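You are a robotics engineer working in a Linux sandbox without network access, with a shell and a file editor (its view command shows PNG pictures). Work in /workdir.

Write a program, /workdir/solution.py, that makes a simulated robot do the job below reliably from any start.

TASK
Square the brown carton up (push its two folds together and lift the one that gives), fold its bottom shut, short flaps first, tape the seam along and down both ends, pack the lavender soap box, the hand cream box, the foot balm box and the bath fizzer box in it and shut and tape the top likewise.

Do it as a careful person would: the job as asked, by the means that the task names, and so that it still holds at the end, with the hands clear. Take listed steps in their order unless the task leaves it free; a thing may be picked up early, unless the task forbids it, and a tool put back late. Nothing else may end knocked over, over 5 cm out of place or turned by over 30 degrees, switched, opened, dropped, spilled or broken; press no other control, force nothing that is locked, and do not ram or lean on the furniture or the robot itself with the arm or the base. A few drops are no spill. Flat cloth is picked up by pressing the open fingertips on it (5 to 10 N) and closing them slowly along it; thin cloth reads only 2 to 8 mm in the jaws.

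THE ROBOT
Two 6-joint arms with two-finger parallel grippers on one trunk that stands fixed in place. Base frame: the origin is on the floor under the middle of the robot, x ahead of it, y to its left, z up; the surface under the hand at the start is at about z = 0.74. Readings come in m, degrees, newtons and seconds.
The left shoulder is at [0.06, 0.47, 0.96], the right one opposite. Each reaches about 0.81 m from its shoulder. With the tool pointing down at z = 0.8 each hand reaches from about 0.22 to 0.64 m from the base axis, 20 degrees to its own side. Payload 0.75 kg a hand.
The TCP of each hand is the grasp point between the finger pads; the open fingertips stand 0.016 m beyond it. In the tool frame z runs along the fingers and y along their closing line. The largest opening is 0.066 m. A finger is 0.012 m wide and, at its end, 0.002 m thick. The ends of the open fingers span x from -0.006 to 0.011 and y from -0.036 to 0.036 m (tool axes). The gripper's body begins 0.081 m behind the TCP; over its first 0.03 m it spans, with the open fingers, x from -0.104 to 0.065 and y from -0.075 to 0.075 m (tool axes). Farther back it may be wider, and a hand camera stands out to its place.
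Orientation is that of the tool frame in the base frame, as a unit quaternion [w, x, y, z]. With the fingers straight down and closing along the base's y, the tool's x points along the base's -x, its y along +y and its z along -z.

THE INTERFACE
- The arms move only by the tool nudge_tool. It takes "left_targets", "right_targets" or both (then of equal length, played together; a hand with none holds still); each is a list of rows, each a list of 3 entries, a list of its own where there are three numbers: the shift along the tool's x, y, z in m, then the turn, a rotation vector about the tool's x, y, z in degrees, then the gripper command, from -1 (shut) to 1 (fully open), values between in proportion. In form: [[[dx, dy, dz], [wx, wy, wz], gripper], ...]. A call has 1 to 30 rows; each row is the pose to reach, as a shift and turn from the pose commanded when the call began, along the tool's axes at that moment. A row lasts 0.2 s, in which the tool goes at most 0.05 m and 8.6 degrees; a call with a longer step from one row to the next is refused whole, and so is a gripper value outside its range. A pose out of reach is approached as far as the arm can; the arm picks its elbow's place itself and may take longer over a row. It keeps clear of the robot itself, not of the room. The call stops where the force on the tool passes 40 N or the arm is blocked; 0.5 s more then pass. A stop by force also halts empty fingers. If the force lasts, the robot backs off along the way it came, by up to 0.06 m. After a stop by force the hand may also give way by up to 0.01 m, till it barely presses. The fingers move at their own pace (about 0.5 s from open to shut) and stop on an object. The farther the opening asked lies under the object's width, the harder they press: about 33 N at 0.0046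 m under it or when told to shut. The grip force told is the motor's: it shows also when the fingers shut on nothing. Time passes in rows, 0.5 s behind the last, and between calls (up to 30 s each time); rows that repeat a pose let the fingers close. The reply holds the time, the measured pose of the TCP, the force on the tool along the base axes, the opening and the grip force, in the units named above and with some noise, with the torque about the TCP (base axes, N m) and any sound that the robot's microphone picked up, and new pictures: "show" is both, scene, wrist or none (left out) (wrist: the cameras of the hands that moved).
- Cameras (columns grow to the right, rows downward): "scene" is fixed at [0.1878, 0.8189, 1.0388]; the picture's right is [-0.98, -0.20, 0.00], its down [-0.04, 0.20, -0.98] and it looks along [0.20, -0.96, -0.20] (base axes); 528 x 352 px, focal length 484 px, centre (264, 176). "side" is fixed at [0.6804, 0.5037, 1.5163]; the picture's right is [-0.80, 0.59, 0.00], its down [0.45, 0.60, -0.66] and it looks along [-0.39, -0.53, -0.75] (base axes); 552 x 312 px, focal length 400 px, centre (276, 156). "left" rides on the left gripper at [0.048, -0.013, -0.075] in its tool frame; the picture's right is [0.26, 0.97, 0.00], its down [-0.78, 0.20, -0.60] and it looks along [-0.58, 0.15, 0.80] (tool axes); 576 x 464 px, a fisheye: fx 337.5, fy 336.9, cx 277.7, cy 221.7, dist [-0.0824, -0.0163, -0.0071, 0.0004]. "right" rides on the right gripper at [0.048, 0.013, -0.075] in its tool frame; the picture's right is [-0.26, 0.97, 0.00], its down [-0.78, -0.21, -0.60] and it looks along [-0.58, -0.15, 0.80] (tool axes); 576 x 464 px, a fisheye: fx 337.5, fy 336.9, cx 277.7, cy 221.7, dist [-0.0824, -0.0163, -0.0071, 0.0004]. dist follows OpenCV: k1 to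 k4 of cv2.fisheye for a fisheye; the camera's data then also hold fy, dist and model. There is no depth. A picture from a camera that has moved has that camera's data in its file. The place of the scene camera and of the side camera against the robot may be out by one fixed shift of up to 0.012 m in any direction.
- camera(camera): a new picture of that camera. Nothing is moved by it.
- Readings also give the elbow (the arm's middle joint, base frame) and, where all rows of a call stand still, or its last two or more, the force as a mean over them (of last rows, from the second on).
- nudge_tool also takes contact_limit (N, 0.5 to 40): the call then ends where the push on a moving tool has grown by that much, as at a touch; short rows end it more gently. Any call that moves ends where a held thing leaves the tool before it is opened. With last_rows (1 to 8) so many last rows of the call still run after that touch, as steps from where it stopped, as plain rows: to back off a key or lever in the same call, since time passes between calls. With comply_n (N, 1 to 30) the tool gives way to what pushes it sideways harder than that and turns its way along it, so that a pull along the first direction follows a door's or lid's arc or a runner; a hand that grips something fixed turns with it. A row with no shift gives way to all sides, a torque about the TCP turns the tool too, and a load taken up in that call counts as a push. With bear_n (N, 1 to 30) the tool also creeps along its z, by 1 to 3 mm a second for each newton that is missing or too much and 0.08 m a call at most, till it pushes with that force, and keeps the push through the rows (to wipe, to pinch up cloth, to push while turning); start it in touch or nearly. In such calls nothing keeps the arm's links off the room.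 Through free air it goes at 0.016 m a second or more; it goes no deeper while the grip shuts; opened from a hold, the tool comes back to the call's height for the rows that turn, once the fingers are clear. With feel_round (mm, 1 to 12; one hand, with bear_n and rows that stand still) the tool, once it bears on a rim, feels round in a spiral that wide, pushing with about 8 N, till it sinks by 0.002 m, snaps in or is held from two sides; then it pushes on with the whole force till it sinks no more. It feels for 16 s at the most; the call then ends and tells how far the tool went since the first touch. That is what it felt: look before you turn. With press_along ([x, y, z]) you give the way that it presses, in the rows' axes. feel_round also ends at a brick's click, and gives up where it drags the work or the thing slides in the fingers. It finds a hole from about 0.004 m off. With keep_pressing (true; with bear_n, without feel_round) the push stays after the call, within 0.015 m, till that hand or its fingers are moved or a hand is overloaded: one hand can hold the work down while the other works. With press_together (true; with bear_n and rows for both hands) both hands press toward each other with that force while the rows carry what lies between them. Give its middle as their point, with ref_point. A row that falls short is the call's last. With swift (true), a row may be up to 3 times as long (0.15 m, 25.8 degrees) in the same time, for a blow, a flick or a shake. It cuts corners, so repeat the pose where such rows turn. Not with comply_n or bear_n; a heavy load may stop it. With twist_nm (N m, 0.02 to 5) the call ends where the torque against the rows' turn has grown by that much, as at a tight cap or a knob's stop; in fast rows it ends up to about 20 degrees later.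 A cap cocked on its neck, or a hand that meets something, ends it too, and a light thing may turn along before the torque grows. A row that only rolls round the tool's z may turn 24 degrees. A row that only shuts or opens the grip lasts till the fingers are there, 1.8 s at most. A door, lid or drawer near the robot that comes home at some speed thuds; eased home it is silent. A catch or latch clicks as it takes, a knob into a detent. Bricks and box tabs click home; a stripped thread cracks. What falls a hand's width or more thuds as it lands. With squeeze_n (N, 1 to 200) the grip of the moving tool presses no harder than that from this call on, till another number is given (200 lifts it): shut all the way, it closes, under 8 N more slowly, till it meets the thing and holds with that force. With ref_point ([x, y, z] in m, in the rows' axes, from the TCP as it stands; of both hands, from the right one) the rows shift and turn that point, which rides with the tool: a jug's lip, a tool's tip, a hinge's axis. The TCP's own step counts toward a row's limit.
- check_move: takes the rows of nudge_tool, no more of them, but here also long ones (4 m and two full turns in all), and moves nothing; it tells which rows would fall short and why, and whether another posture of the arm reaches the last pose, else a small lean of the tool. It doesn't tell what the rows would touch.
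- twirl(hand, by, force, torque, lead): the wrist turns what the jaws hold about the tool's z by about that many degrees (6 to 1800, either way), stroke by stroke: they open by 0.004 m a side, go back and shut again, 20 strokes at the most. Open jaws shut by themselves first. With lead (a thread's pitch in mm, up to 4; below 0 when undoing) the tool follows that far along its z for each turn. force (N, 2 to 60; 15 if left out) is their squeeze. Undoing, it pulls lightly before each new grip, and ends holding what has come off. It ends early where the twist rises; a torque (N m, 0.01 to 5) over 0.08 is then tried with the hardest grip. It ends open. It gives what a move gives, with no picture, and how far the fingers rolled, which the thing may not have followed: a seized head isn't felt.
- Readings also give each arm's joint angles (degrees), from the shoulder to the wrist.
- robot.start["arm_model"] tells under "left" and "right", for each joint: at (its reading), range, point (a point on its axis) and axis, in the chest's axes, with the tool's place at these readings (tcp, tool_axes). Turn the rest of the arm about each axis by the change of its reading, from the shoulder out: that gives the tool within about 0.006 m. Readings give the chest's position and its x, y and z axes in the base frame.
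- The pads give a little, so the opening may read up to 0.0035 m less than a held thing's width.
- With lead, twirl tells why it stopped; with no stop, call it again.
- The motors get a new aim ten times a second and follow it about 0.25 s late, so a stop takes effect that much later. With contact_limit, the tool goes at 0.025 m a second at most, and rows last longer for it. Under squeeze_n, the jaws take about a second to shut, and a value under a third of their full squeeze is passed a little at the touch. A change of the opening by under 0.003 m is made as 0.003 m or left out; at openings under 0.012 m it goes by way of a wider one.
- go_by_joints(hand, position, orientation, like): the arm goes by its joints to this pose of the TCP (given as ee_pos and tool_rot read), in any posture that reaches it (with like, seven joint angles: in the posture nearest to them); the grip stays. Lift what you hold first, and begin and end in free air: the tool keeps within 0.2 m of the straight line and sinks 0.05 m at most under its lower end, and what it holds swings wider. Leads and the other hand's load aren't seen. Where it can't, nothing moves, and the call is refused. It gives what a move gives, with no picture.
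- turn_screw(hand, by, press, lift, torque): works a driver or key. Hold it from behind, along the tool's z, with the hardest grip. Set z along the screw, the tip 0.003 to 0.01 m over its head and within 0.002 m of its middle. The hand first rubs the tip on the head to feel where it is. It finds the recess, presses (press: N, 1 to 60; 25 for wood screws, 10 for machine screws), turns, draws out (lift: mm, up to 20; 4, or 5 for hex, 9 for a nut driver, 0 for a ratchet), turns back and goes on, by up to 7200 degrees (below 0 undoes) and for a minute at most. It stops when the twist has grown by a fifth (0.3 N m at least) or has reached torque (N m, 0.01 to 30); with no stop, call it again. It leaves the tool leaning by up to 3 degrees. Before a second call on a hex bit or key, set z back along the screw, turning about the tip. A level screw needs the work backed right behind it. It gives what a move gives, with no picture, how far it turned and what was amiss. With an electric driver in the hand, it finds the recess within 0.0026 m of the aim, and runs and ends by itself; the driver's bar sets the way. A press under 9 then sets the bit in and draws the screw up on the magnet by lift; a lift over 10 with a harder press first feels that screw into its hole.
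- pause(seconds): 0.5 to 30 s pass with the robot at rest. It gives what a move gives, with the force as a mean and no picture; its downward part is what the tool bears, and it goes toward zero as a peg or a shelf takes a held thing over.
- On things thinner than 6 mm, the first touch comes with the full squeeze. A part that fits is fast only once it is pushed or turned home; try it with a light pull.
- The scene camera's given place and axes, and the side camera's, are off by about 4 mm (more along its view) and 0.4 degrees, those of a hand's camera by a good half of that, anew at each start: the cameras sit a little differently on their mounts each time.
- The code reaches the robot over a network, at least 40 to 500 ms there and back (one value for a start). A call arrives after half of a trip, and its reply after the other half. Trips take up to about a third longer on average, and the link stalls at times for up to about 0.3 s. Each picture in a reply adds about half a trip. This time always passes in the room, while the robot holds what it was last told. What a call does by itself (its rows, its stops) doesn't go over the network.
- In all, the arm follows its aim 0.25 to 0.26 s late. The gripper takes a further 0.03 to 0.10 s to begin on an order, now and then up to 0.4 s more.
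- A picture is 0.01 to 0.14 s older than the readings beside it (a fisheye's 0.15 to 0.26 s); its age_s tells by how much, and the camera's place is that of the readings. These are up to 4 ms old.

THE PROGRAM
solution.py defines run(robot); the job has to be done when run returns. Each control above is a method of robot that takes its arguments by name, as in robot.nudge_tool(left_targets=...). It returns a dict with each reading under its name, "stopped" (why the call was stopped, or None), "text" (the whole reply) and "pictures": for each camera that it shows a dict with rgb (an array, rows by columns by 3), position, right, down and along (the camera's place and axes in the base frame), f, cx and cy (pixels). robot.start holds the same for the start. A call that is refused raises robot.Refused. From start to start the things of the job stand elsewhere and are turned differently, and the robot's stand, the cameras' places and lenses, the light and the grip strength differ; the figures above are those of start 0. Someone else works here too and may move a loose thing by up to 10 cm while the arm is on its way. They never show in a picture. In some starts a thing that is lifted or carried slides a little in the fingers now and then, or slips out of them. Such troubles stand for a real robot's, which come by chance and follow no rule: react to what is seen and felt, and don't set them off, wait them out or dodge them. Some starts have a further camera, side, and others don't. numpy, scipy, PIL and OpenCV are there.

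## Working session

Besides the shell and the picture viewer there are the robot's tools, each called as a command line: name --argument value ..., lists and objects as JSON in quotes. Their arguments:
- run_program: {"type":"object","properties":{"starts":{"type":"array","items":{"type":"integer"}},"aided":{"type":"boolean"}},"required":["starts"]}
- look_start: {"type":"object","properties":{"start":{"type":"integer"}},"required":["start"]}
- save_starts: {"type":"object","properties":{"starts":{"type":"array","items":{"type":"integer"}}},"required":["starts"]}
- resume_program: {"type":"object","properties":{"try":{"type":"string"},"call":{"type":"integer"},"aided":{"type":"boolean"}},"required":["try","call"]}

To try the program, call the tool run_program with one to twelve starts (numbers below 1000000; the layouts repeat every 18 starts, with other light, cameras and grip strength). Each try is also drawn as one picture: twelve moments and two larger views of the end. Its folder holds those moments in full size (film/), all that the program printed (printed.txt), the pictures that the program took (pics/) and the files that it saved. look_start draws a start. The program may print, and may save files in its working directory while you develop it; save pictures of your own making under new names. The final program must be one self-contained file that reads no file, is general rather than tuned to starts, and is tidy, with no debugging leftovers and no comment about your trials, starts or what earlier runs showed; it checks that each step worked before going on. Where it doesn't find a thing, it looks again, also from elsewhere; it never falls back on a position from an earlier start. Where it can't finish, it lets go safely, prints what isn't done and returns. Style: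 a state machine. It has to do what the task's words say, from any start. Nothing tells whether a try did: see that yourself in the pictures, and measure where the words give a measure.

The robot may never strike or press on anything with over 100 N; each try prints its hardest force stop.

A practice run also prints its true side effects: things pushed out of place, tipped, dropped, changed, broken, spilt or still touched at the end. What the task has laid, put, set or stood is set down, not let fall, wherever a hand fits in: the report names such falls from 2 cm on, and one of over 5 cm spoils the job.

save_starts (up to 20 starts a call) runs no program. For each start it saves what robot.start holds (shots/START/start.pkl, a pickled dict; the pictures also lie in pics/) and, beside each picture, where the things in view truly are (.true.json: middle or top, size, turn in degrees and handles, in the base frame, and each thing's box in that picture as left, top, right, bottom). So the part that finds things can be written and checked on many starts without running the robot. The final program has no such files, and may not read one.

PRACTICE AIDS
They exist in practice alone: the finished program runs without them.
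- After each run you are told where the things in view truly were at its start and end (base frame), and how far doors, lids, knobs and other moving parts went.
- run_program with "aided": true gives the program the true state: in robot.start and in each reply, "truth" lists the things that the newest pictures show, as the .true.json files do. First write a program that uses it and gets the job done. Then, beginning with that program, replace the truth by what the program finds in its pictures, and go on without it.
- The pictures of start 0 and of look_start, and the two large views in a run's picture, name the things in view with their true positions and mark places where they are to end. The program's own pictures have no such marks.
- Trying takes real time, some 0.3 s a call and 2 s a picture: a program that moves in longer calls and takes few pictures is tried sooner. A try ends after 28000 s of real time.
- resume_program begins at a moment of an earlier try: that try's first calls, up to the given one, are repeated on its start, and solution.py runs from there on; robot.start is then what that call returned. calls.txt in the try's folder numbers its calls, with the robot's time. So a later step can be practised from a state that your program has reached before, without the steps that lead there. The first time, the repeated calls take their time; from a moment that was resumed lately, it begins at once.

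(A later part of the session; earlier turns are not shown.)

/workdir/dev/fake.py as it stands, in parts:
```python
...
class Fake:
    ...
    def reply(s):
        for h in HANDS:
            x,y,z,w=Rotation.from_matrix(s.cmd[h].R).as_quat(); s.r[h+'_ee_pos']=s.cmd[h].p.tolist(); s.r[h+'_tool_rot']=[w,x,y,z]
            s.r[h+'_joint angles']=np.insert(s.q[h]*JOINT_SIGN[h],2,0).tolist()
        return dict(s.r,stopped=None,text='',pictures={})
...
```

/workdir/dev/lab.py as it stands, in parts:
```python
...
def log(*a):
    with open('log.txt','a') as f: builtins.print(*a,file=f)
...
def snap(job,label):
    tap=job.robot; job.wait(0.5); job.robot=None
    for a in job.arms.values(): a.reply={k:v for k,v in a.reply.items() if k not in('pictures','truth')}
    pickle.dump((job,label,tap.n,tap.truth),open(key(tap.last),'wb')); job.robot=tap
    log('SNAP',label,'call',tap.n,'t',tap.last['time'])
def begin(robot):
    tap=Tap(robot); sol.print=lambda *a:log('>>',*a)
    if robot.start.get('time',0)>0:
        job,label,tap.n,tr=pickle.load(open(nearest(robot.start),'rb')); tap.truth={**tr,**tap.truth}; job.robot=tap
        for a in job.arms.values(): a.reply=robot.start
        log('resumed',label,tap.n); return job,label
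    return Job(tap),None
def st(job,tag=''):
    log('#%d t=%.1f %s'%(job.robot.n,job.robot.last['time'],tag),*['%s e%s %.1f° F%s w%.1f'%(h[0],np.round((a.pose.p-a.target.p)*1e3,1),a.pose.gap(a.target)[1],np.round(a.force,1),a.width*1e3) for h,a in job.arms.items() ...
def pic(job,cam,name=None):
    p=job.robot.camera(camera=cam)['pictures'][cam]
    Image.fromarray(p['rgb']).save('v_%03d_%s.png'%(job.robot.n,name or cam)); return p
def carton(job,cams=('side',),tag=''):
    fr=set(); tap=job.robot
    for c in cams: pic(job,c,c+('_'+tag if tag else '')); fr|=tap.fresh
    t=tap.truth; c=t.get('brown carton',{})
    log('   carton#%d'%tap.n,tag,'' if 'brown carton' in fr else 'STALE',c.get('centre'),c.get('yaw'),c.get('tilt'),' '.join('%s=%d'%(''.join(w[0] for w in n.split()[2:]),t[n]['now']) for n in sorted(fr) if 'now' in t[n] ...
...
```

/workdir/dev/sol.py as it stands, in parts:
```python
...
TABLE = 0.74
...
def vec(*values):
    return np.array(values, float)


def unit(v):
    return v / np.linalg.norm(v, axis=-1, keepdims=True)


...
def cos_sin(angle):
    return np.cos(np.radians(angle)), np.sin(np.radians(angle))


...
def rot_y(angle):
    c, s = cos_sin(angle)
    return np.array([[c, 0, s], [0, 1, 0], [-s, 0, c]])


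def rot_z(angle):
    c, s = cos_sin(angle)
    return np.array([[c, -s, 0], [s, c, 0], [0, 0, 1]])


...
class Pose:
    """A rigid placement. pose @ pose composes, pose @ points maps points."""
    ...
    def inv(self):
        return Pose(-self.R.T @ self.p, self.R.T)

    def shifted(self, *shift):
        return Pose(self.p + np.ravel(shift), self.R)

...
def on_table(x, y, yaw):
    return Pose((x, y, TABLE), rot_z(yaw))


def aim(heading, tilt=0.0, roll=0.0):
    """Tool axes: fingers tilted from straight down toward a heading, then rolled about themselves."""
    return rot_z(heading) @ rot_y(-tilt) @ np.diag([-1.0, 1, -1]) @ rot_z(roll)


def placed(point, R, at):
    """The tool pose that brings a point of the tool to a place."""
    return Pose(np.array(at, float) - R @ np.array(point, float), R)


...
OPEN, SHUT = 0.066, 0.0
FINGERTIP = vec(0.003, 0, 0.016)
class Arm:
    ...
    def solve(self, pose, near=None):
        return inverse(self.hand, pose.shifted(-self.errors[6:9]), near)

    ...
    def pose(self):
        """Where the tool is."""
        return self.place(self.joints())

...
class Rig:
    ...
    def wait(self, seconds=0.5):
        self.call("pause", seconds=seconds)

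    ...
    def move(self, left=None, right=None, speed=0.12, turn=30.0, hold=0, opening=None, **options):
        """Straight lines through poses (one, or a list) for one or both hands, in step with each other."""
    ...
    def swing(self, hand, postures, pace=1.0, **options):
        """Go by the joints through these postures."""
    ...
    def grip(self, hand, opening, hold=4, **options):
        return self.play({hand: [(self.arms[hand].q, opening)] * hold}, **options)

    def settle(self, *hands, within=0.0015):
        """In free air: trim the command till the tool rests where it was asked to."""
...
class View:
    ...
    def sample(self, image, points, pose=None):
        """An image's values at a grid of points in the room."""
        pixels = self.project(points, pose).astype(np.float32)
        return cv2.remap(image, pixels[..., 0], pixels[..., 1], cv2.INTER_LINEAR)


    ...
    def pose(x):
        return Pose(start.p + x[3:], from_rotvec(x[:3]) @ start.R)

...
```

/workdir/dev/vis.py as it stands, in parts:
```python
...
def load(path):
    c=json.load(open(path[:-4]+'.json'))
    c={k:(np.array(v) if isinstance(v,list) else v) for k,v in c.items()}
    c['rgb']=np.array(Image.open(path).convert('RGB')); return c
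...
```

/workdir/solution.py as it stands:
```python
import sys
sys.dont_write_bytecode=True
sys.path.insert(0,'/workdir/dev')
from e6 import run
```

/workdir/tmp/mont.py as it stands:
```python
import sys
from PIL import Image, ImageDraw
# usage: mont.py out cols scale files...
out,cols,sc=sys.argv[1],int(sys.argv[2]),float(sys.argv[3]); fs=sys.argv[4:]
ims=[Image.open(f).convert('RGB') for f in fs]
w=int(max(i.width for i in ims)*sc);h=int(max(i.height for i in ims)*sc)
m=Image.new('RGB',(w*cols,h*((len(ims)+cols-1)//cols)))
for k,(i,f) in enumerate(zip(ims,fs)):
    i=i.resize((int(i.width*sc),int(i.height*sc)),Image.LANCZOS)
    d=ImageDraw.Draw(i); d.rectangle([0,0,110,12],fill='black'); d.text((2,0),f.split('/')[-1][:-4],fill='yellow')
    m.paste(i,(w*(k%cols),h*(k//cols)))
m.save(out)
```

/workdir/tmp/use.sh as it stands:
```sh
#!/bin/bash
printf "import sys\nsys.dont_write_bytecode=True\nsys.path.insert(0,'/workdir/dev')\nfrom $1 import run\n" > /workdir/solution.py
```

resume_program --try "007_start1" --call 51 --aided true

```text
start 1: the program ran to its end; ended at 158 s after 11 calls; force stops 0; side effects: none; picture: runs/012_start1/film.png
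truly, at the start (base frame, m): brown carton middle [0.446, -0.038, 0.742], turned -105.0 degrees; lavender soap box middle [0.355, 0.338, 0.759], turned -62.0 degrees; brown carton inside top [0.403, -0.027, 0.813], turned -105.0 degrees; hand cream box middle [0.432, 0.373, 0.761], turned -62.0 degrees; foot balm box middle [0.416, 0.214, 0.758], turned -62.0 degrees; bath fizzer box middle [0.494, 0.247, 0.769], turned -62.0 degrees; brown carton left bottom flap middle [0.374, 0.012, 0.748], turned to 0.0 degrees (shut 90.0, open 0.0); brown carton front bottom flap middle [0.362, -0.016, 0.742], turned to 0.0 degrees (shut 90.0, open 0.0); brown carton left wall middle [0.454, -0.009, 0.748], turned to 2.0 degrees (shut 90.0, open 0.0); brown carton back bottom flap middle [0.327, -0.152, 0.751], turned to 0.0 degrees (shut 90.0, open 0.0); brown carton back wall middle [0.41, -0.174, 0.751], turned to 178.0 degrees (shut 90.0, open 0.0); brown carton right bottom flap middle [0.323, -0.182, 0.744], turned to -0.0 degrees (shut 90.0, open 0.0); brown carton left top flap middle [0.533, -0.03, 0.748], turned to 0.0 degrees (shut 90.0, open 0.0); brown carton front top flap middle [0.529, -0.06, 0.742], turned to 0.0 degrees (shut 90.0, open 0.0); brown carton right wall middle [0.402, -0.203, 0.744], turned to 2.0 degrees (shut 90.0, open 0.0); brown carton back top flap middle [0.494, -0.196, 0.751], turned to 0.0 degrees (shut 90.0, open 0.0)
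truly, at the end (base frame, m): brown carton middle [0.446, -0.038, 0.742], turned -105.0 degrees; lavender soap box middle [0.355, 0.338, 0.759], turned -62.0 degrees; brown carton inside top [0.403, -0.027, 0.813], turned -105.0 degrees; hand cream box middle [0.432, 0.373, 0.761], turned -62.0 degrees; foot balm box middle [0.416, 0.214, 0.758], turned -62.0 degrees; bath fizzer box middle [0.494, 0.247, 0.769], turned -62.0 degrees; tape gun middle [0.47, -0.43, 0.769], turned 0.0 degrees; brown carton back top flap middle [0.494, -0.196, 0.751], turned to 0.0 degrees (shut 90.0, open 0.0); brown carton right wall middle [0.402, -0.203, 0.744], turned to 2.0 degrees (shut 90.0, open 0.0); brown carton back wall middle [0.41, -0.174, 0.751], turned to 178.0 degrees (shut 90.0, open 0.0); brown carton right bottom flap middle [0.323, -0.182, 0.744], turned to -0.0 degrees (shut 90.0, open 0.0); brown carton front top flap middle [0.529, -0.06, 0.742], turned to 0.0 degrees (shut 90.0, open 0.0); brown carton back bottom flap middle [0.327, -0.152, 0.751], turned to 0.0 degrees (shut 90.0, open 0.0); carton leaflet middle [0.75, -0.1, 0.873], turned -90.0 degrees; brown carton left top flap middle [0.533, -0.03, 0.748], turned to 0.0 degrees (shut 90.0, open 0.0); brown carton left wall middle [0.454, -0.009, 0.748], turned to 2.0 degrees (shut 90.0, open 0.0)
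truly, parts that move: brown carton left bottom flap turns from 90 (shut) to 0 (open) degrees: 0 at the start, 0 to 0 on the way, 0 at the end; brown carton front bottom flap turns from 90 (shut) to 0 (open) degrees: 0 at the start, 0 to 0 on the way, 0 at the end; brown carton left wall turns from 90 (shut) to 0 (open) degrees: 2 at the start, 2 to 2 on the way, 2 at the end; brown carton back bottom flap turns from 90 (shut) to 0 (open) degrees: 0 at the start, 0 to 0 on the way, 0 at the end; brown carton back wall turns from 90 (shut) to 0 (open) degrees: 178 at the start, 178 to 178 on the way, 178 at the end; brown carton right bottom flap turns from 90 (shut) to 0 (open) degrees: -0 at the start, -0 to -0 on the way, -0 at the end; brown carton left top flap turns from 90 (shut) to 0 (open) degrees: 0 at the start, 0 to 0 on the way, 0 at the end; brown carton front top flap turns from 90 (shut) to 0 (open) degrees: 0 at the start, 0 to 0 on the way, 0 at the end
```

```bash
cd /workdir && cat > tmp/g1.py <<'EOF'
import sys,pickle; sys.path.insert(0,'/workdir/dev')
from sol import *
from PIL import Image
G=on_table(.47-.003,-.43-.008,0)
ims=[]
def gam(i): return (255*(i/255.)**.55).astype(np.uint8)
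for n,f in (('g0','011'),('g1','012'),('g2','012'),('g3','012'),('g4','012'),('g5','012')):
    v=pickle.load(open(f'/workdir/runs/{f}_start1/v_{n}.pkl','rb'))
    # virtual pinhole aimed at the gun's head, upright
    c=G@vec(.095,-.02,.03); z=unit(c-v.pose.p); x=unit(np.cross(z,vec(0,0,1) if abs(z[2])<.85 else vec(0,1,0))); y=np.cross(z,x)
    a,b=np.meshgrid(np.linspace(-.095,.095,520),np.linspace(-.075,.075,410))
    ims.append(gam(v.sample(v.rgb,c+a[...,None]*x+b[...,None]*y)))
Image.fromarray(np.vstack([np.hstack(ims[:3]),np.hstack(ims[3:])])).save('/workdir/tmp/a.png')
EOF
python3 tmp/g1.py
```

```text
(no output)
```

View /workdir/tmp/a.png

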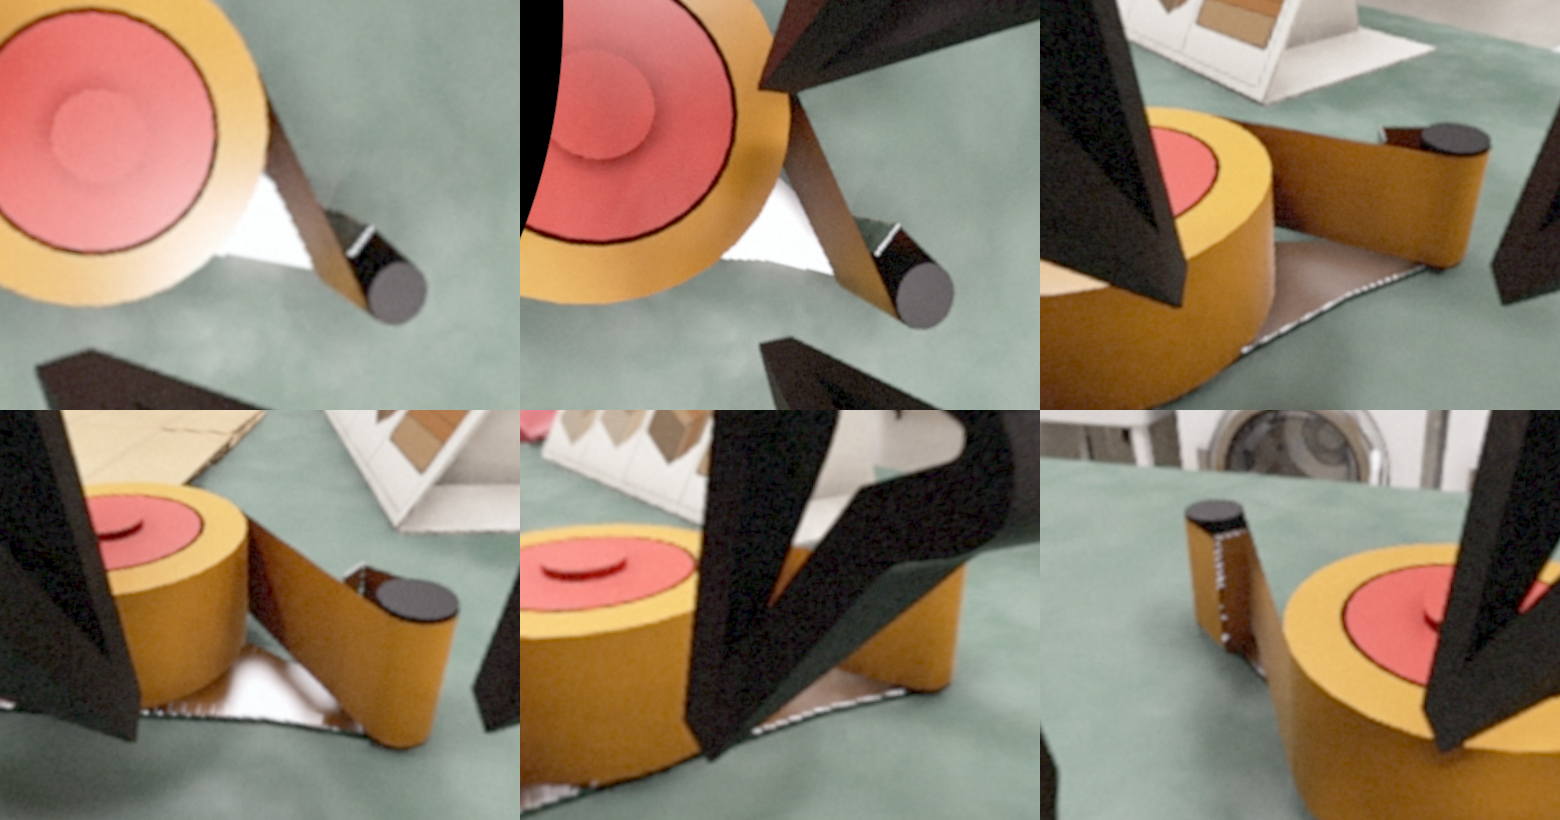

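```bash
cd /workdir && cat > dev/e7.py <<'EOF'
from lab import *
ROLLER=vec(.1415,-.0505,.029)
def gun_at(at,heading,alpha):
    t=vec(*cos_sin(heading),0); n=vec(0,0,-1); W=np.array([t,n,np.cross(t,n)]).T   # travel, into surface, left
    return placed(ROLLER,W@rot_z(90-alpha),at)
def gtruth(s,hold,tag=''):
    pic(s,'side',tag); t=s.robot.truth['tape gun']; G=s.right.pose@hold.inv()
    log('   gun',tag,'fresh' if 'tape gun' in s.robot.fresh else 'STALE',t,'\n      expected handle',G@vec(-.094,-.018,.029)+(.003,.008,0),'centre',G@vec(0,0,.029)+(.003,.008,0))
def run(robot):
    s,label=begin(robot); G=on_table(.47-.003,-.43-.008,0)
    hold=placed(vec(0.003,0,-.009),aim(0,25),vec(-.058,-.018,.029))   # tool in gun frame
    log('low',(hold@np.array([[.01,0,.016],[-.002,0,.016]]))[:,2])
    T=G@hold
    s.move(right=T@Pose((0,0,-.08))); s.settle('right'); pic(s,'right')
    s.move(right=T,speed=.05); s.settle('right'); st(s,'at handle'); pic(s,'right')
    s.grip('right',SHUT,6); st(s,'gripped'); pic(s,'right'); gtruth(s,hold,'gripped')
    s.move(right=T.shifted(0,0,.1),speed=.05,hold=2); st(s,'lifted'); gtruth(s,hold,'lifted'); pic(s,'right')
    s.move(right=T.shifted(-.03,0.05,.28))
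    P=lambda x,y,z,a:gun_at(vec(x,y,TABLE+z),90,a)@hold
    s.swing('right',[s.right.solve(P(.42,-.25,.1,-29),s.right.q)]); s.wait(); st(s,'upright'); log(s.right.q); gtruth(s,hold,'upright'); pic(s,'right')
    s.move(left=placed(FINGERTIP,aim(-75,60),vec(.40,.02,.86)),hold=2); pic(s,'left')
    s.hold=hold; snap(s,'held')
EOF
tmp/use.sh e7; python3 dev/fake.py e7 135.8; grep -v gun /tmp/fake/log.txt | cut -c1-100
```

```text
JOINT JUMP right [  2.  17. 136. -40.   6.  50.] [  2.  19. 135. -85.   5.  95.]
JOINT JUMP right [  2.  19. 135. -85.   5.  95.] [   2.   22.  134. -130.    6.  139.]
JOINT JUMP right [   2.   22.  134. -130.    6.  139.] [  2.  19. 135. -57.   5.  67.]
JOINT JUMP right [  2.  19. 135. -57.   5.  67.] [  2.  17. 135. -21.   7.  31.]
dry run ok, 28 s
resumed square 51
low [0.003 0.008]
#56 t=143.2 at handle l e[-2.4 -0.7 -0.4] 0.4° F[ 3.5 -0.3  0.4] w66.0 r e[ 0.7 -0.1  0.4] 0.1° F[ 0
#58 t=145.1 gripped l e[-2.4 -0.7 -0.4] 0.4° F[ 3.5 -0.3  0.4] w66.0 r e[ 0.7 -0.1  0.4] 0.1° F[ 0.5
      expected handle [ 0.377 -0.448  0.769] centre [ 0.471 -0.43   0.769]
#61 t=148.2 lifted l e[-2.4 -0.7 -0.4] 0.4° F[ 3.5 -0.3  0.4] w66.0 r e[1.  0.2 4.6] 0.7° F[ 0.5  0.
      expected handle [ 0.377 -0.448  0.873] centre [ 0.471 -0.43   0.874]
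#67 t=158.8 upright l e[-2.4 -0.7 -0.4] 0.4° F[ 3.5 -0.3  0.4] w66.0 r e[-0.6  0.3  0.2] 0.2° F[ 0.5
[ 58.262  12.164 106.553 -78.495  63.711 -99.102]
      expected handle [ 0.422 -0.156  1.062] centre [ 0.422 -0.217  0.989]
```

```bash
cd /workdir && sed -i 's/aim(0,25),vec(-.058/aim(0,0),vec(-.058/' dev/e7.py && python3 dev/fake.py e7 135.8; grep -v gun /tmp/fake/log.txt | grep -v '^#' | cut -c1-100
```

```text
dry run ok, 28 s
resumed square 51
low [0.004 0.004]
      expected handle [ 0.376 -0.448  0.769] centre [ 0.47  -0.43   0.769]
      expected handle [ 0.378 -0.448  0.875] centre [ 0.472 -0.43   0.876]
[  57.173   13.827  120.958 -114.44    67.371  -69.252]
      expected handle [ 0.422 -0.155  1.061] centre [ 0.422 -0.217  0.988]
```

resume_program --try "007_start1" --call 51 --aided true

```text
start 1: the program ran to its end; ended at 179 s after 26 calls; force stops 0; side effects: care gun is still touched; picture: runs/013_start1/film.png
truly, at the start (base frame, m): brown carton middle [0.446, -0.038, 0.742], turned -105.0 degrees; lavender soap box middle [0.355, 0.338, 0.759], turned -62.0 degrees; brown carton inside top [0.403, -0.027, 0.813], turned -105.0 degrees; hand cream box middle [0.432, 0.373, 0.761], turned -62.0 degrees; foot balm box middle [0.416, 0.214, 0.758], turned -62.0 degrees; bath fizzer box middle [0.494, 0.247, 0.769], turned -62.0 degrees; brown carton left bottom flap middle [0.374, 0.012, 0.748], turned to 0.0 degrees (shut 90.0, open 0.0); brown carton front bottom flap middle [0.362, -0.016, 0.742], turned to 0.0 degrees (shut 90.0, open 0.0); brown carton left wall middle [0.454, -0.009, 0.748], turned to 2.0 degrees (shut 90.0, open 0.0); brown carton back bottom flap middle [0.327, -0.152, 0.751],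 turned to 0.0 degrees (shut 90.0, open 0.0); brown carton back wall middle [0.41, -0.174, 0.751], turned to 178.0 degrees (shut 90.0, open 0.0); brown carton right bottom flap middle [0.323, -0.182, 0.744], turned to -0.0 degrees (shut 90.0, open 0.0); brown carton left top flap middle [0.533, -0.03, 0.748], turned to 0.0 degrees (shut 90.0, open 0.0); brown carton front top flap middle [0.529, -0.06, 0.742], turned to 0.0 degrees (shut 90.0, open 0.0); brown carton right wall middle [0.402, -0.203, 0.744], turned to 2.0 degrees (shut 90.0, open 0.0); brown carton back top flap middle [0.494, -0.196, 0.751], turned to 0.0 degrees (shut 90.0, open 0.0)
truly, at the end (base frame, m): brown carton middle [0.446, -0.038, 0.742], turned -105.0 degrees; lavender soap box middle [0.355, 0.338, 0.759], turned -62.0 degrees; brown carton inside top [0.403, -0.027, 0.813], turned -105.0 degrees; hand cream box middle [0.432, 0.373, 0.761], turned -62.0 degrees; foot balm box middle [0.416, 0.214, 0.758], turned -62.0 degrees; bath fizzer box middle [0.494, 0.247, 0.769], turned -62.0 degrees; tape gun middle [0.45, -0.214, 0.985], turned -38.0 degrees; brown carton left bottom flap middle [0.374, 0.012, 0.748], turned to 0.0 degrees (shut 90.0, open 0.0); brown carton left wall middle [0.454, -0.009, 0.748], turned to 2.0 degrees (shut 90.0, open 0.0); brown carton front bottom flap middle [0.362, -0.016, 0.742], turned to 0.0 degrees (shut 90.0, open 0.0); brown carton left top flap middle [0.533, -0.03, 0.748], turned to 0.0 degrees (shut 90.0, open 0.0); brown carton front top flap middle [0.529, -0.06, 0.742], turned to 0.0 degrees (shut 90.0, open 0.0); brown carton back bottom flap middle [0.327, -0.152, 0.751], turned to 0.0 degrees (shut 90.0, open 0.0); brown carton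 back wall middle [0.41, -0.174, 0.751], turned to 178.0 degrees (shut 90.0, open 0.0); brown carton right bottom flap middle [0.323, -0.182, 0.744], turned to -0.0 degrees (shut 90.0, open 0.0); brown carton right wall middle [0.402, -0.203, 0.744], turned to 2.0 degrees (shut 90.0, open 0.0)
truly, parts that move: brown carton left bottom flap turns from 90 (shut) to 0 (open) degrees: 0 at the start, 0 to 0 on the way, 0 at the end; brown carton front bottom flap turns from 90 (shut) to 0 (open) degrees: 0 at the start, 0 to 0 on the way, 0 at the end; brown carton left wall turns from 90 (shut) to 0 (open) degrees: 2 at the start, 2 to 2 on the way, 2 at the end; brown carton back bottom flap turns from 90 (shut) to 0 (open) degrees: 0 at the start, 0 to 0 on the way, 0 at the end; brown carton back wall turns from 90 (shut) to 0 (open) degrees: 178 at the start, 178 to 178 on the way, 178 at the end; brown carton right bottom flap turns from 90 (shut) to 0 (open) degrees: -0 at the start, -0 to -0 on the way, -0 at the end; brown carton left top flap turns from 90 (shut) to 0 (open) degrees: 0 at the start, 0 to 0 on the way, 0 at the end; brown carton front top flap turns from 90 (shut) to 0 (open) degrees: 0 at the start, 0 to 0 on the way, 0 at the end
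```

```bash
cd /workdir && cat runs/013_start1/log.txt | cut -c1-260; python3 tmp/mont.py tmp/a.png 3 0.85 runs/013_start1/v_*.png
```

```text
resumed square 51
low [0.004 0.004]
#61 t=150.2 at handle l e[ 0.6 -2.3 -1.3] 0.6° F[ 2.8 -1.2  0.3] w66.0 r e[-0.2  0.7 -0.5] 0.3° F[-3.3 -0.4  1.5] w66.0
#63 t=153.2 gripped l e[ 0.4 -2.2 -1.3] 0.6° F[ 1.4 -2.3 -0.3] w66.0 r e[ 0.2  0.7 -0.4] 0.2° F[-1.1 -0.2  2.9] w21.8
   gun gripped fresh {'name': 'tape gun', 'centre': [0.47, -0.43, 0.769], 'size': [0.307, 0.125, 0.058], 'yaw': 0.0, 'tilt': 0, 'foot_top_z': [0.74, 0.798], 'handles': [[0.377, -0.448, 0.769]]} 
      expected handle [ 0.376 -0.447  0.769] centre [ 0.47  -0.429  0.769]
#66 t=157.5 lifted l e[ 0.2 -2.2 -1.1] 0.6° F[ 1.2 -0.1  0.7] w66.0 r e[-1.3 -1.4 -4.6] 0.6° F[ 1.3  0.3 -5.8] w21.8
   gun lifted fresh {'name': 'tape gun', 'centre': [0.469, -0.432, 0.835], 'size': [0.307, 0.125, 0.058], 'yaw': 0.0, 'tilt': 29, 'foot_top_z': [0.731, 0.938], 'handles': [[0.388, -0.449, 0.881]]} 
      expected handle [ 0.375 -0.449  0.865] centre [ 0.469 -0.432  0.864]
#72 t=170.8 upright l e[-0.2 -2.  -0.8] 0.6° F[ 1.6 -0.1  0.2] w66.0 r e[0.8 2.3 3.7] 3.1° F[-0.5 -0.8 -1.8] w21.8
[  57.173   13.827  120.958 -114.44    67.371  -69.252]
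   gun upright fresh {'name': 'tape gun', 'centre': [0.451, -0.213, 0.987], 'size': [0.307, 0.125, 0.058], 'yaw': -38.0, 'tilt': 114, 'foot_top_z': [0.824, 1.149], 'handles': [[0.406, -0.164, 1.055]]} 
      expected handle [ 0.423 -0.156  1.066] centre [ 0.425 -0.213  0.99 ]
SNAP held call 77 t 178.7
```

View /workdir/tmp/a.png

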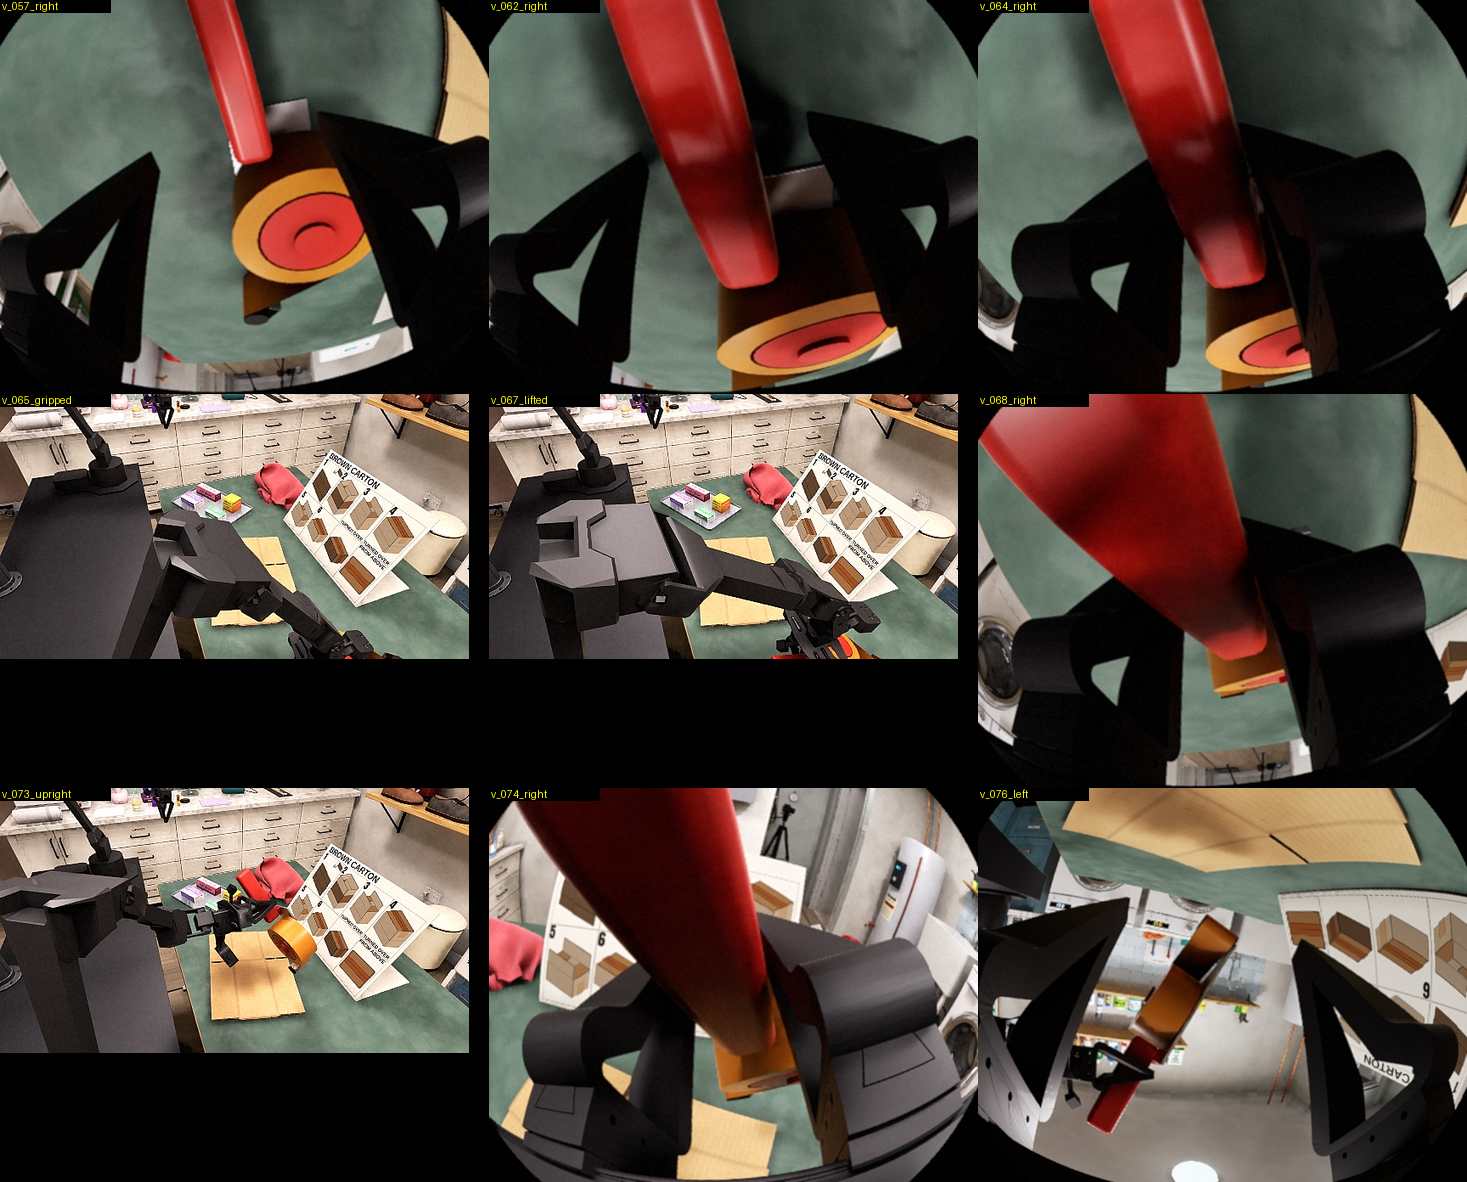

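```bash
cd /workdir
cat > dev/e8.py <<'EOF'
from lab import *
from e7 import gun_at, gtruth, ROLLER
def run(robot):
    s,label=begin(robot)
    piv=Pose((-.057,-.018,.012)); hold=piv@Pose(R=rot_y(-28))@piv.inv()@s.hold
    P=lambda y,z,a:gun_at(vec(.40,y,TABLE+z),90,a)@hold
    def S(tag,look=True):
        st(s,tag); log('     roller',(s.right.pose@hold.inv())@ROLLER-(0,0,TABLE),'T',s.right.reply['right_ft_torque'])
        if look: pic(s,'left',tag)
    s.move(right=P(-.21,.06,-29),left=placed(FINGERTIP,aim(-120,62),vec(.47,-.02,.80)),speed=.1); s.settle('right'); S('above'); gtruth(s,hold)
    s.move(right=P(-.21,.024,-29),speed=.03,hold=1); S('touch',False)
    s.move(right=P(-.21,.016,-29),speed=.03,hold=1); S('press')
    s.move(right=P(-.17,.016,-29),speed=.03,hold=1); S('roll1')
    s.move(right=P(-.13,.016,-29),speed=.03,hold=1); S('roll2'); gtruth(s,hold); carton(s,('scene',))
    s.hold=hold; snap(s,'laid')
    s.move(right=P(-.13,.05,-29),speed=.03,hold=1); S('lift'); carton(s,('scene',))
    s.move(right=P(-.15,.09,-29),speed=.03,hold=1); S('lift2'); carton(s,('scene',))
EOF
tmp/use.sh e8; python3 dev/fake.py e8 178.7
cat > tmp/out.sh <<'EOF'
#!/bin/bash
# out.sh cols scale [glob]: newest run's log and montage
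d=$(ls -d /workdir/runs/* | sort | tail -1); cut -c1-${W:-190} $d/log.txt; python3 /workdir/tmp/mont.py /workdir/tmp/a.png $1 $2 $d/${3:-v_*.png}
EOF
chmod +x tmp/out.sh
```

```text
Traceback (most recent call last):
  File "/workdir/dev/fake.py", line 52, in <module>
    f=Fake(sys.argv[2]); t0=f.r['time']; m.run(f); print('dry run ok, %.0f s'%(f.r['time']-t0))
                                         ~~~~~^^^
  File "/workdir/dev/e8.py", line 10, in run
    s.move(right=P(-.21,.06,-29),left=placed(FINGERTIP,aim(-120,62),vec(.47,-.02,.80)),speed=.1); s.settle('right'); S('above'); gtruth(s,hold)
    ~~~~~~^^^^^^^^^^^^^^^^^^^^^^^^^^^^^^^^^^^^^^^^^^^^^^^^^^^^^^^^^^^^^^^^^^^^^^^^^^^^^^^^^^^^^^
  File "/workdir/dev/sol.py", line 308, in move
    raise Trouble(f"the {hand} hand cannot reach {np.round(goal[hand].p, 3)}")
sol.Trouble: the left hand cannot reach [ 0.476 -0.009  0.81 ]
```

resume_program --try "013_start1" --call 77 --aided true

```text
start 1: the program crashed; ended at 179 s after 0 calls; force stops 0; side effects: care gun is still touched; picture: runs/014_start1/film.png
truly, at the start (base frame, m): brown carton middle [0.446, -0.038, 0.742], turned -105.0 degrees; lavender soap box middle [0.355, 0.338, 0.759], turned -62.0 degrees; brown carton inside top [0.403, -0.027, 0.813], turned -105.0 degrees; hand cream box middle [0.432, 0.373, 0.761], turned -62.0 degrees; foot balm box middle [0.416, 0.214, 0.758], turned -62.0 degrees; bath fizzer box middle [0.494, 0.247, 0.769], turned -62.0 degrees; brown carton left bottom flap middle [0.374, 0.012, 0.748], turned to 0.0 degrees (shut 90.0, open 0.0); brown carton front bottom flap middle [0.362, -0.016, 0.742], turned to 0.0 degrees (shut 90.0, open 0.0); brown carton left wall middle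 [0.454, -0.009, 0.748], turned to 2.0 degrees (shut 90.0, open 0.0); brown carton back bottom flap middle [0.327, -0.152, 0.751], turned to 0.0 degrees (shut 90.0, open 0.0); brown carton back wall middle [0.41, -0.174, 0.751], turned to 178.0 degrees (shut 90.0, open 0.0); brown carton right bottom flap middle [0.323, -0.182, 0.744], turned to -0.0 degrees (shut 90.0, open 0.0); brown carton left top flap middle [0.533, -0.03, 0.748], turned to 0.0 degrees (shut 90.0, open 0.0); brown carton front top flap middle [0.529, -0.06, 0.742], turned to 0.0 degrees (shut 90.0, open 0.0); brown carton right wall middle [0.402, -0.203, 0.744], turned to 2.0 degrees (shut 90.0, open 0.0); brown carton back top flap middle [0.494, -0.196, 0.751], turned to 0.0 degrees (shut 90.0, open 0.0)
truly, at the end (base frame, m): brown carton middle [0.446, -0.038, 0.742], turned -105.0 degrees; lavender soap box middle [0.355, 0.338, 0.759], turned -62.0 degrees; brown carton inside top [0.403, -0.027, 0.813], turned -105.0 degrees; hand cream box middle [0.432, 0.373, 0.761], turned -62.0 degrees; foot balm box middle [0.416, 0.214, 0.758], turned -62.0 degrees; bath fizzer box middle [0.494, 0.247, 0.769], turned -62.0 degrees; tape gun middle [0.45, -0.214, 0.985], turned -38.0 degrees; brown carton left bottom flap middle [0.374, 0.012, 0.748], turned to 0.0 degrees (shut 90.0, open 0.0); brown carton left wall middle [0.454, -0.009, 0.748], turned to 2.0 degrees (shut 90.0, open 0.0); brown carton front bottom flap middle [0.362, -0.016, 0.742], turned to 0.0 degrees (shut 90.0, open 0.0); brown carton left top flap middle [0.533, -0.03, 0.748], turned to 0.0 degrees (shut 90.0, open 0.0); brown carton front top flap middle [0.529, -0.06, 0.742], turned to 0.0 degrees (shut 90.0,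 open 0.0); brown carton back bottom flap middle [0.327, -0.152, 0.751], turned to 0.0 degrees (shut 90.0, open 0.0); brown carton back wall middle [0.41, -0.174, 0.751], turned to 178.0 degrees (shut 90.0, open 0.0); brown carton right bottom flap middle [0.323, -0.182, 0.744], turned to -0.0 degrees (shut 90.0, open 0.0); brown carton right wall middle [0.402, -0.203, 0.744], turned to 2.0 degrees (shut 90.0, open 0.0)
truly, parts that move: brown carton left bottom flap turns from 90 (shut) to 0 (open) degrees: 0 at the start, 0 to 0 on the way, 0 at the end; brown carton front bottom flap turns from 90 (shut) to 0 (open) degrees: 0 at the start, 0 to 0 on the way, 0 at the end; brown carton left wall turns from 90 (shut) to 0 (open) degrees: 2 at the start, 2 to 2 on the way, 2 at the end; brown carton back bottom flap turns from 90 (shut) to 0 (open) degrees: 0 at the start, 0 to 0 on the way, 0 at the end; brown carton back wall turns from 90 (shut) to 0 (open) degrees: 178 at the start, 178 to 178 on the way, 178 at the end; brown carton right bottom flap turns from 90 (shut) to 0 (open) degrees: -0 at the start, -0 to -0 on the way, -0 at the end; brown carton left top flap turns from 90 (shut) to 0 (open) degrees: 0 at the start, 0 to 0 on the way, 0 at the end; brown carton front top flap turns from 90 (shut) to 0 (open) degrees: 0 at the start, 0 to 0 on the way, 0 at the end
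Traceback (most recent call last):
  File "/workdir/dev/e8.py", line 10, in run
    s.move(right=P(-.21,.06,-29),left=placed(FINGERTIP,aim(-120,62),vec(.47,-.02,.80)),speed=.1); s.settle('right'); S('above'); gtruth(s,hold)
    ~~~~~~^^^^^^^^^^^^^^^^^^^^^^^^^^^^^^^^^^^^^^^^^^^^^^^^^^^^^^^^^^^^^^^^^^^^^^^^^^^^^^^^^^^^^^
  File "/workdir/dev/sol.py", line 308, in move
    raise Trouble(f"the {hand} hand cannot reach {np.round(goal[hand].p, 3)}")
sol.Trouble: the left hand cannot reach [ 0.476 -0.009  0.81 ]
```

```bash
cd /workdir && sed -i 's/aim(-120,62),vec(.47,-.02,.80)/aim(-105,62),vec(.43,.0,.82)/' dev/e8.py && python3 dev/fake.py e8 178.7 2>&1 | tail -3
```

```text
dry run ok, 17 s
```

resume_program --try "013_start1" --call 77 --aided true

```text
start 1: the program ran to its end; ended at 203 s after 20 calls; force stops 0; side effects: care gun is still touched; picture: runs/015_start1/film.png
truly, at the start (base frame, m): brown carton middle [0.446, -0.038, 0.742], turned -105.0 degrees; lavender soap box middle [0.355, 0.338, 0.759], turned -62.0 degrees; brown carton inside top [0.403, -0.027, 0.813], turned -105.0 degrees; hand cream box middle [0.432, 0.373, 0.761], turned -62.0 degrees; foot balm box middle [0.416, 0.214, 0.758], turned -62.0 degrees; bath fizzer box middle [0.494, 0.247, 0.769], turned -62.0 degrees; brown carton left bottom flap middle [0.374, 0.012, 0.748], turned to 0.0 degrees (shut 90.0, open 0.0); brown carton front bottom flap middle [0.362, -0.016, 0.742], turned to 0.0 degrees (shut 90.0, open 0.0); brown carton left wall middle [0.454, -0.009, 0.748], turned to 2.0 degrees (shut 90.0, open 0.0); brown carton back bottom flap middle [0.327, -0.152, 0.751], turned to 0.0 degrees (shut 90.0, open 0.0); brown carton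 back wall middle [0.41, -0.174, 0.751], turned to 178.0 degrees (shut 90.0, open 0.0); brown carton right bottom flap middle [0.323, -0.182, 0.744], turned to -0.0 degrees (shut 90.0, open 0.0); brown carton left top flap middle [0.533, -0.03, 0.748], turned to 0.0 degrees (shut 90.0, open 0.0); brown carton front top flap middle [0.529, -0.06, 0.742], turned to 0.0 degrees (shut 90.0, open 0.0); brown carton right wall middle [0.402, -0.203, 0.744], turned to 2.0 degrees (shut 90.0, open 0.0); brown carton back top flap middle [0.494, -0.196, 0.751], turned to 0.0 degrees (shut 90.0, open 0.0)
truly, at the end (base frame, m): brown carton middle [0.446, -0.038, 0.742], turned -105.0 degrees; lavender soap box middle [0.355, 0.338, 0.759], turned -62.0 degrees; brown carton inside top [0.403, -0.027, 0.813], turned -105.0 degrees; hand cream box middle [0.432, 0.373, 0.761], turned -62.0 degrees; foot balm box middle [0.416, 0.214, 0.758], turned -62.0 degrees; bath fizzer box middle [0.494, 0.247, 0.769], turned -62.0 degrees; tape gun middle [0.4, -0.114, 0.972], turned -94.0 degrees; brown carton left wall middle [0.454, -0.009, 0.748], turned to 2.0 degrees (shut 90.0, open 0.0); brown carton left bottom flap middle [0.374, 0.012, 0.748], turned to 0.0 degrees (shut 90.0, open 0.0); brown carton front bottom flap middle [0.362, -0.016, 0.742], turned to 0.0 degrees (shut 90.0, open 0.0); brown carton left top flap middle [0.533, -0.03, 0.748], turned to 0.0 degrees (shut 90.0, open 0.0); brown carton front top flap middle [0.529, -0.06, 0.742], turned to 0.0 degrees (shut 90.0, open 0.0); brown carton back wall middle [0.41, -0.174, 0.751], turned to 178.0 degrees (shut 90.0, open 0.0); brown carton back bottom flap middle [0.327, -0.151, 0.751], turned to 0.0 degrees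 (shut 90.0, open 0.0); brown carton back top flap middle [0.494, -0.196, 0.751], turned to 0.0 degrees (shut 90.0, open 0.0); brown carton right wall middle [0.402, -0.203, 0.744], turned to 2.0 degrees (shut 90.0, open 0.0)
truly, parts that move: brown carton left bottom flap turns from 90 (shut) to 0 (open) degrees: 0 at the start, 0 to 0 on the way, 0 at the end; brown carton front bottom flap turns from 90 (shut) to 0 (open) degrees: 0 at the start, 0 to 0 on the way, 0 at the end; brown carton left wall turns from 90 (shut) to 0 (open) degrees: 2 at the start, 2 to 2 on the way, 2 at the end; brown carton back bottom flap turns from 90 (shut) to 0 (open) degrees: 0 at the start, 0 to 0 on the way, 0 at the end; brown carton back wall turns from 90 (shut) to 0 (open) degrees: 178 at the start, 178 to 178 on the way, 178 at the end; brown carton right bottom flap turns from 90 (shut) to 0 (open) degrees: -0 at the start, -0 to -0 on the way, -0 at the end; brown carton left top flap turns from 90 (shut) to 0 (open) degrees: 0 at the start, 0 to 0 on the way, 0 at the end; brown carton front top flap turns from 90 (shut) to 0 (open) degrees: 0 at the start, 0 to 0 on the way, 0 at the end
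```

```bash
cd /workdir && W=230 tmp/out.sh 4 0.7
```

```text
resumed held 77
#79 t=181.9 above l e[2.3 0.5 1.8] 0.4° F[-4.   2.8  2.1] w66.0 r e[-0.1 -0.3  1.1] 0.5° F[-1.7 -5.2 -4.1] w21.8
     roller [ 0.4   -0.209  0.061] T [0.34, -0.07, 0.18]
   gun  fresh {'name': 'tape gun', 'centre': [0.4, -0.177, 0.948], 'size': [0.307, 0.125, 0.058], 'yaw': -94.0, 'tilt': 88, 'foot_top_z': [0.782, 1.114], 'handles': [[0.402, -0.119, 1.023]]} 
      expected handle [ 0.403 -0.117  1.023] centre [ 0.403 -0.178  0.949]
#82 t=185.3 touch l e[2.5 0.4 1.8] 0.3° F[-3.7  2.4  1.6] w66.0 r e[0.6 1.3 4.4] 0.8° F[ 0.1  0.1 -1.9] w21.8
     roller [ 0.402 -0.207  0.028] T [0.2, -0.01, -0.1]
#83 t=186.8 press l e[2.6 0.4 1.7] 0.3° F[-1.8  1.6  2.2] w66.0 r e[1.1 2.2 8.3] 0.7° F[-1.  -0.2  2.5] w21.8
     roller [ 0.404 -0.209  0.025] T [-0.04, 0.07, -0.18]
#85 t=189.7 roll1 l e[2.5 0.4 1.4] 0.4° F[-2.2  1.4  2. ] w66.0 r e[ 2.6 -0.5  8.4] 1.3° F[-1.2 -5.2  1.1] w21.8
     roller [ 0.405 -0.174  0.026] T [-0.03, -0.1, 0.14]
#87 t=192.7 roll2 l e[2.4 0.5 1. ] 0.4° F[-1.5  0.9  0.9] w66.0 r e[ 3.1 -0.3  9.1] 1.7° F[-2.8 -5.7  0.9] w21.8
     roller [ 0.406 -0.135  0.027] T [-0.07, -0.08, 0.21]
   gun  fresh {'name': 'tape gun', 'centre': [0.404, -0.098, 0.913], 'size': [0.307, 0.125, 0.058], 'yaw': -92.0, 'tilt': 88, 'foot_top_z': [0.748, 1.078], 'handles': [[0.405, -0.038, 0.986]]} 
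      expected handle [ 0.406 -0.036  0.986] centre [ 0.407 -0.099  0.914]
   carton#90   [0.446, -0.038, 0.742] -105.0 0 bbf=0 btf=0 bw=178 fbf=0 ftf=0 lbf=0 ltf=0 lw=2 rw=2
SNAP laid call 91 t 195.6
#92 t=197.8 lift l e[2.3 0.6 0.5] 0.3° F[-0.8  0.2  1.5] w66.0 r e[ 0.4  0.3 -5.2] 0.6° F[ 1.2  5.2 -7.2] w21.8
     roller [ 0.4   -0.131  0.045] T [0.23, -0.13, 0.07]
   carton#94   [0.446, -0.038, 0.742] -105.0 0 bbf=0 btf=0 bw=178 fbf=0 ftf=0 lbf=0 ltf=0 lw=2 rw=2
#95 t=201.5 lift2 l e[2.5 0.4 0.3] 0.3° F[-0.3  0.9  1. ] w66.0 r e[ 0.5  2.9 -4.5] 0.6° F[ 3.6  6.2 -6.4] w21.8
     roller [ 0.4   -0.147  0.086] T [0.29, -0.1, 0.19]
   carton#97   [0.446, -0.038, 0.742] -105.0 0 bbf=0 btf=0 bw=178 fbf=0 ftf=0 lbf=0 ltf=0 lw=2 rw=2
```

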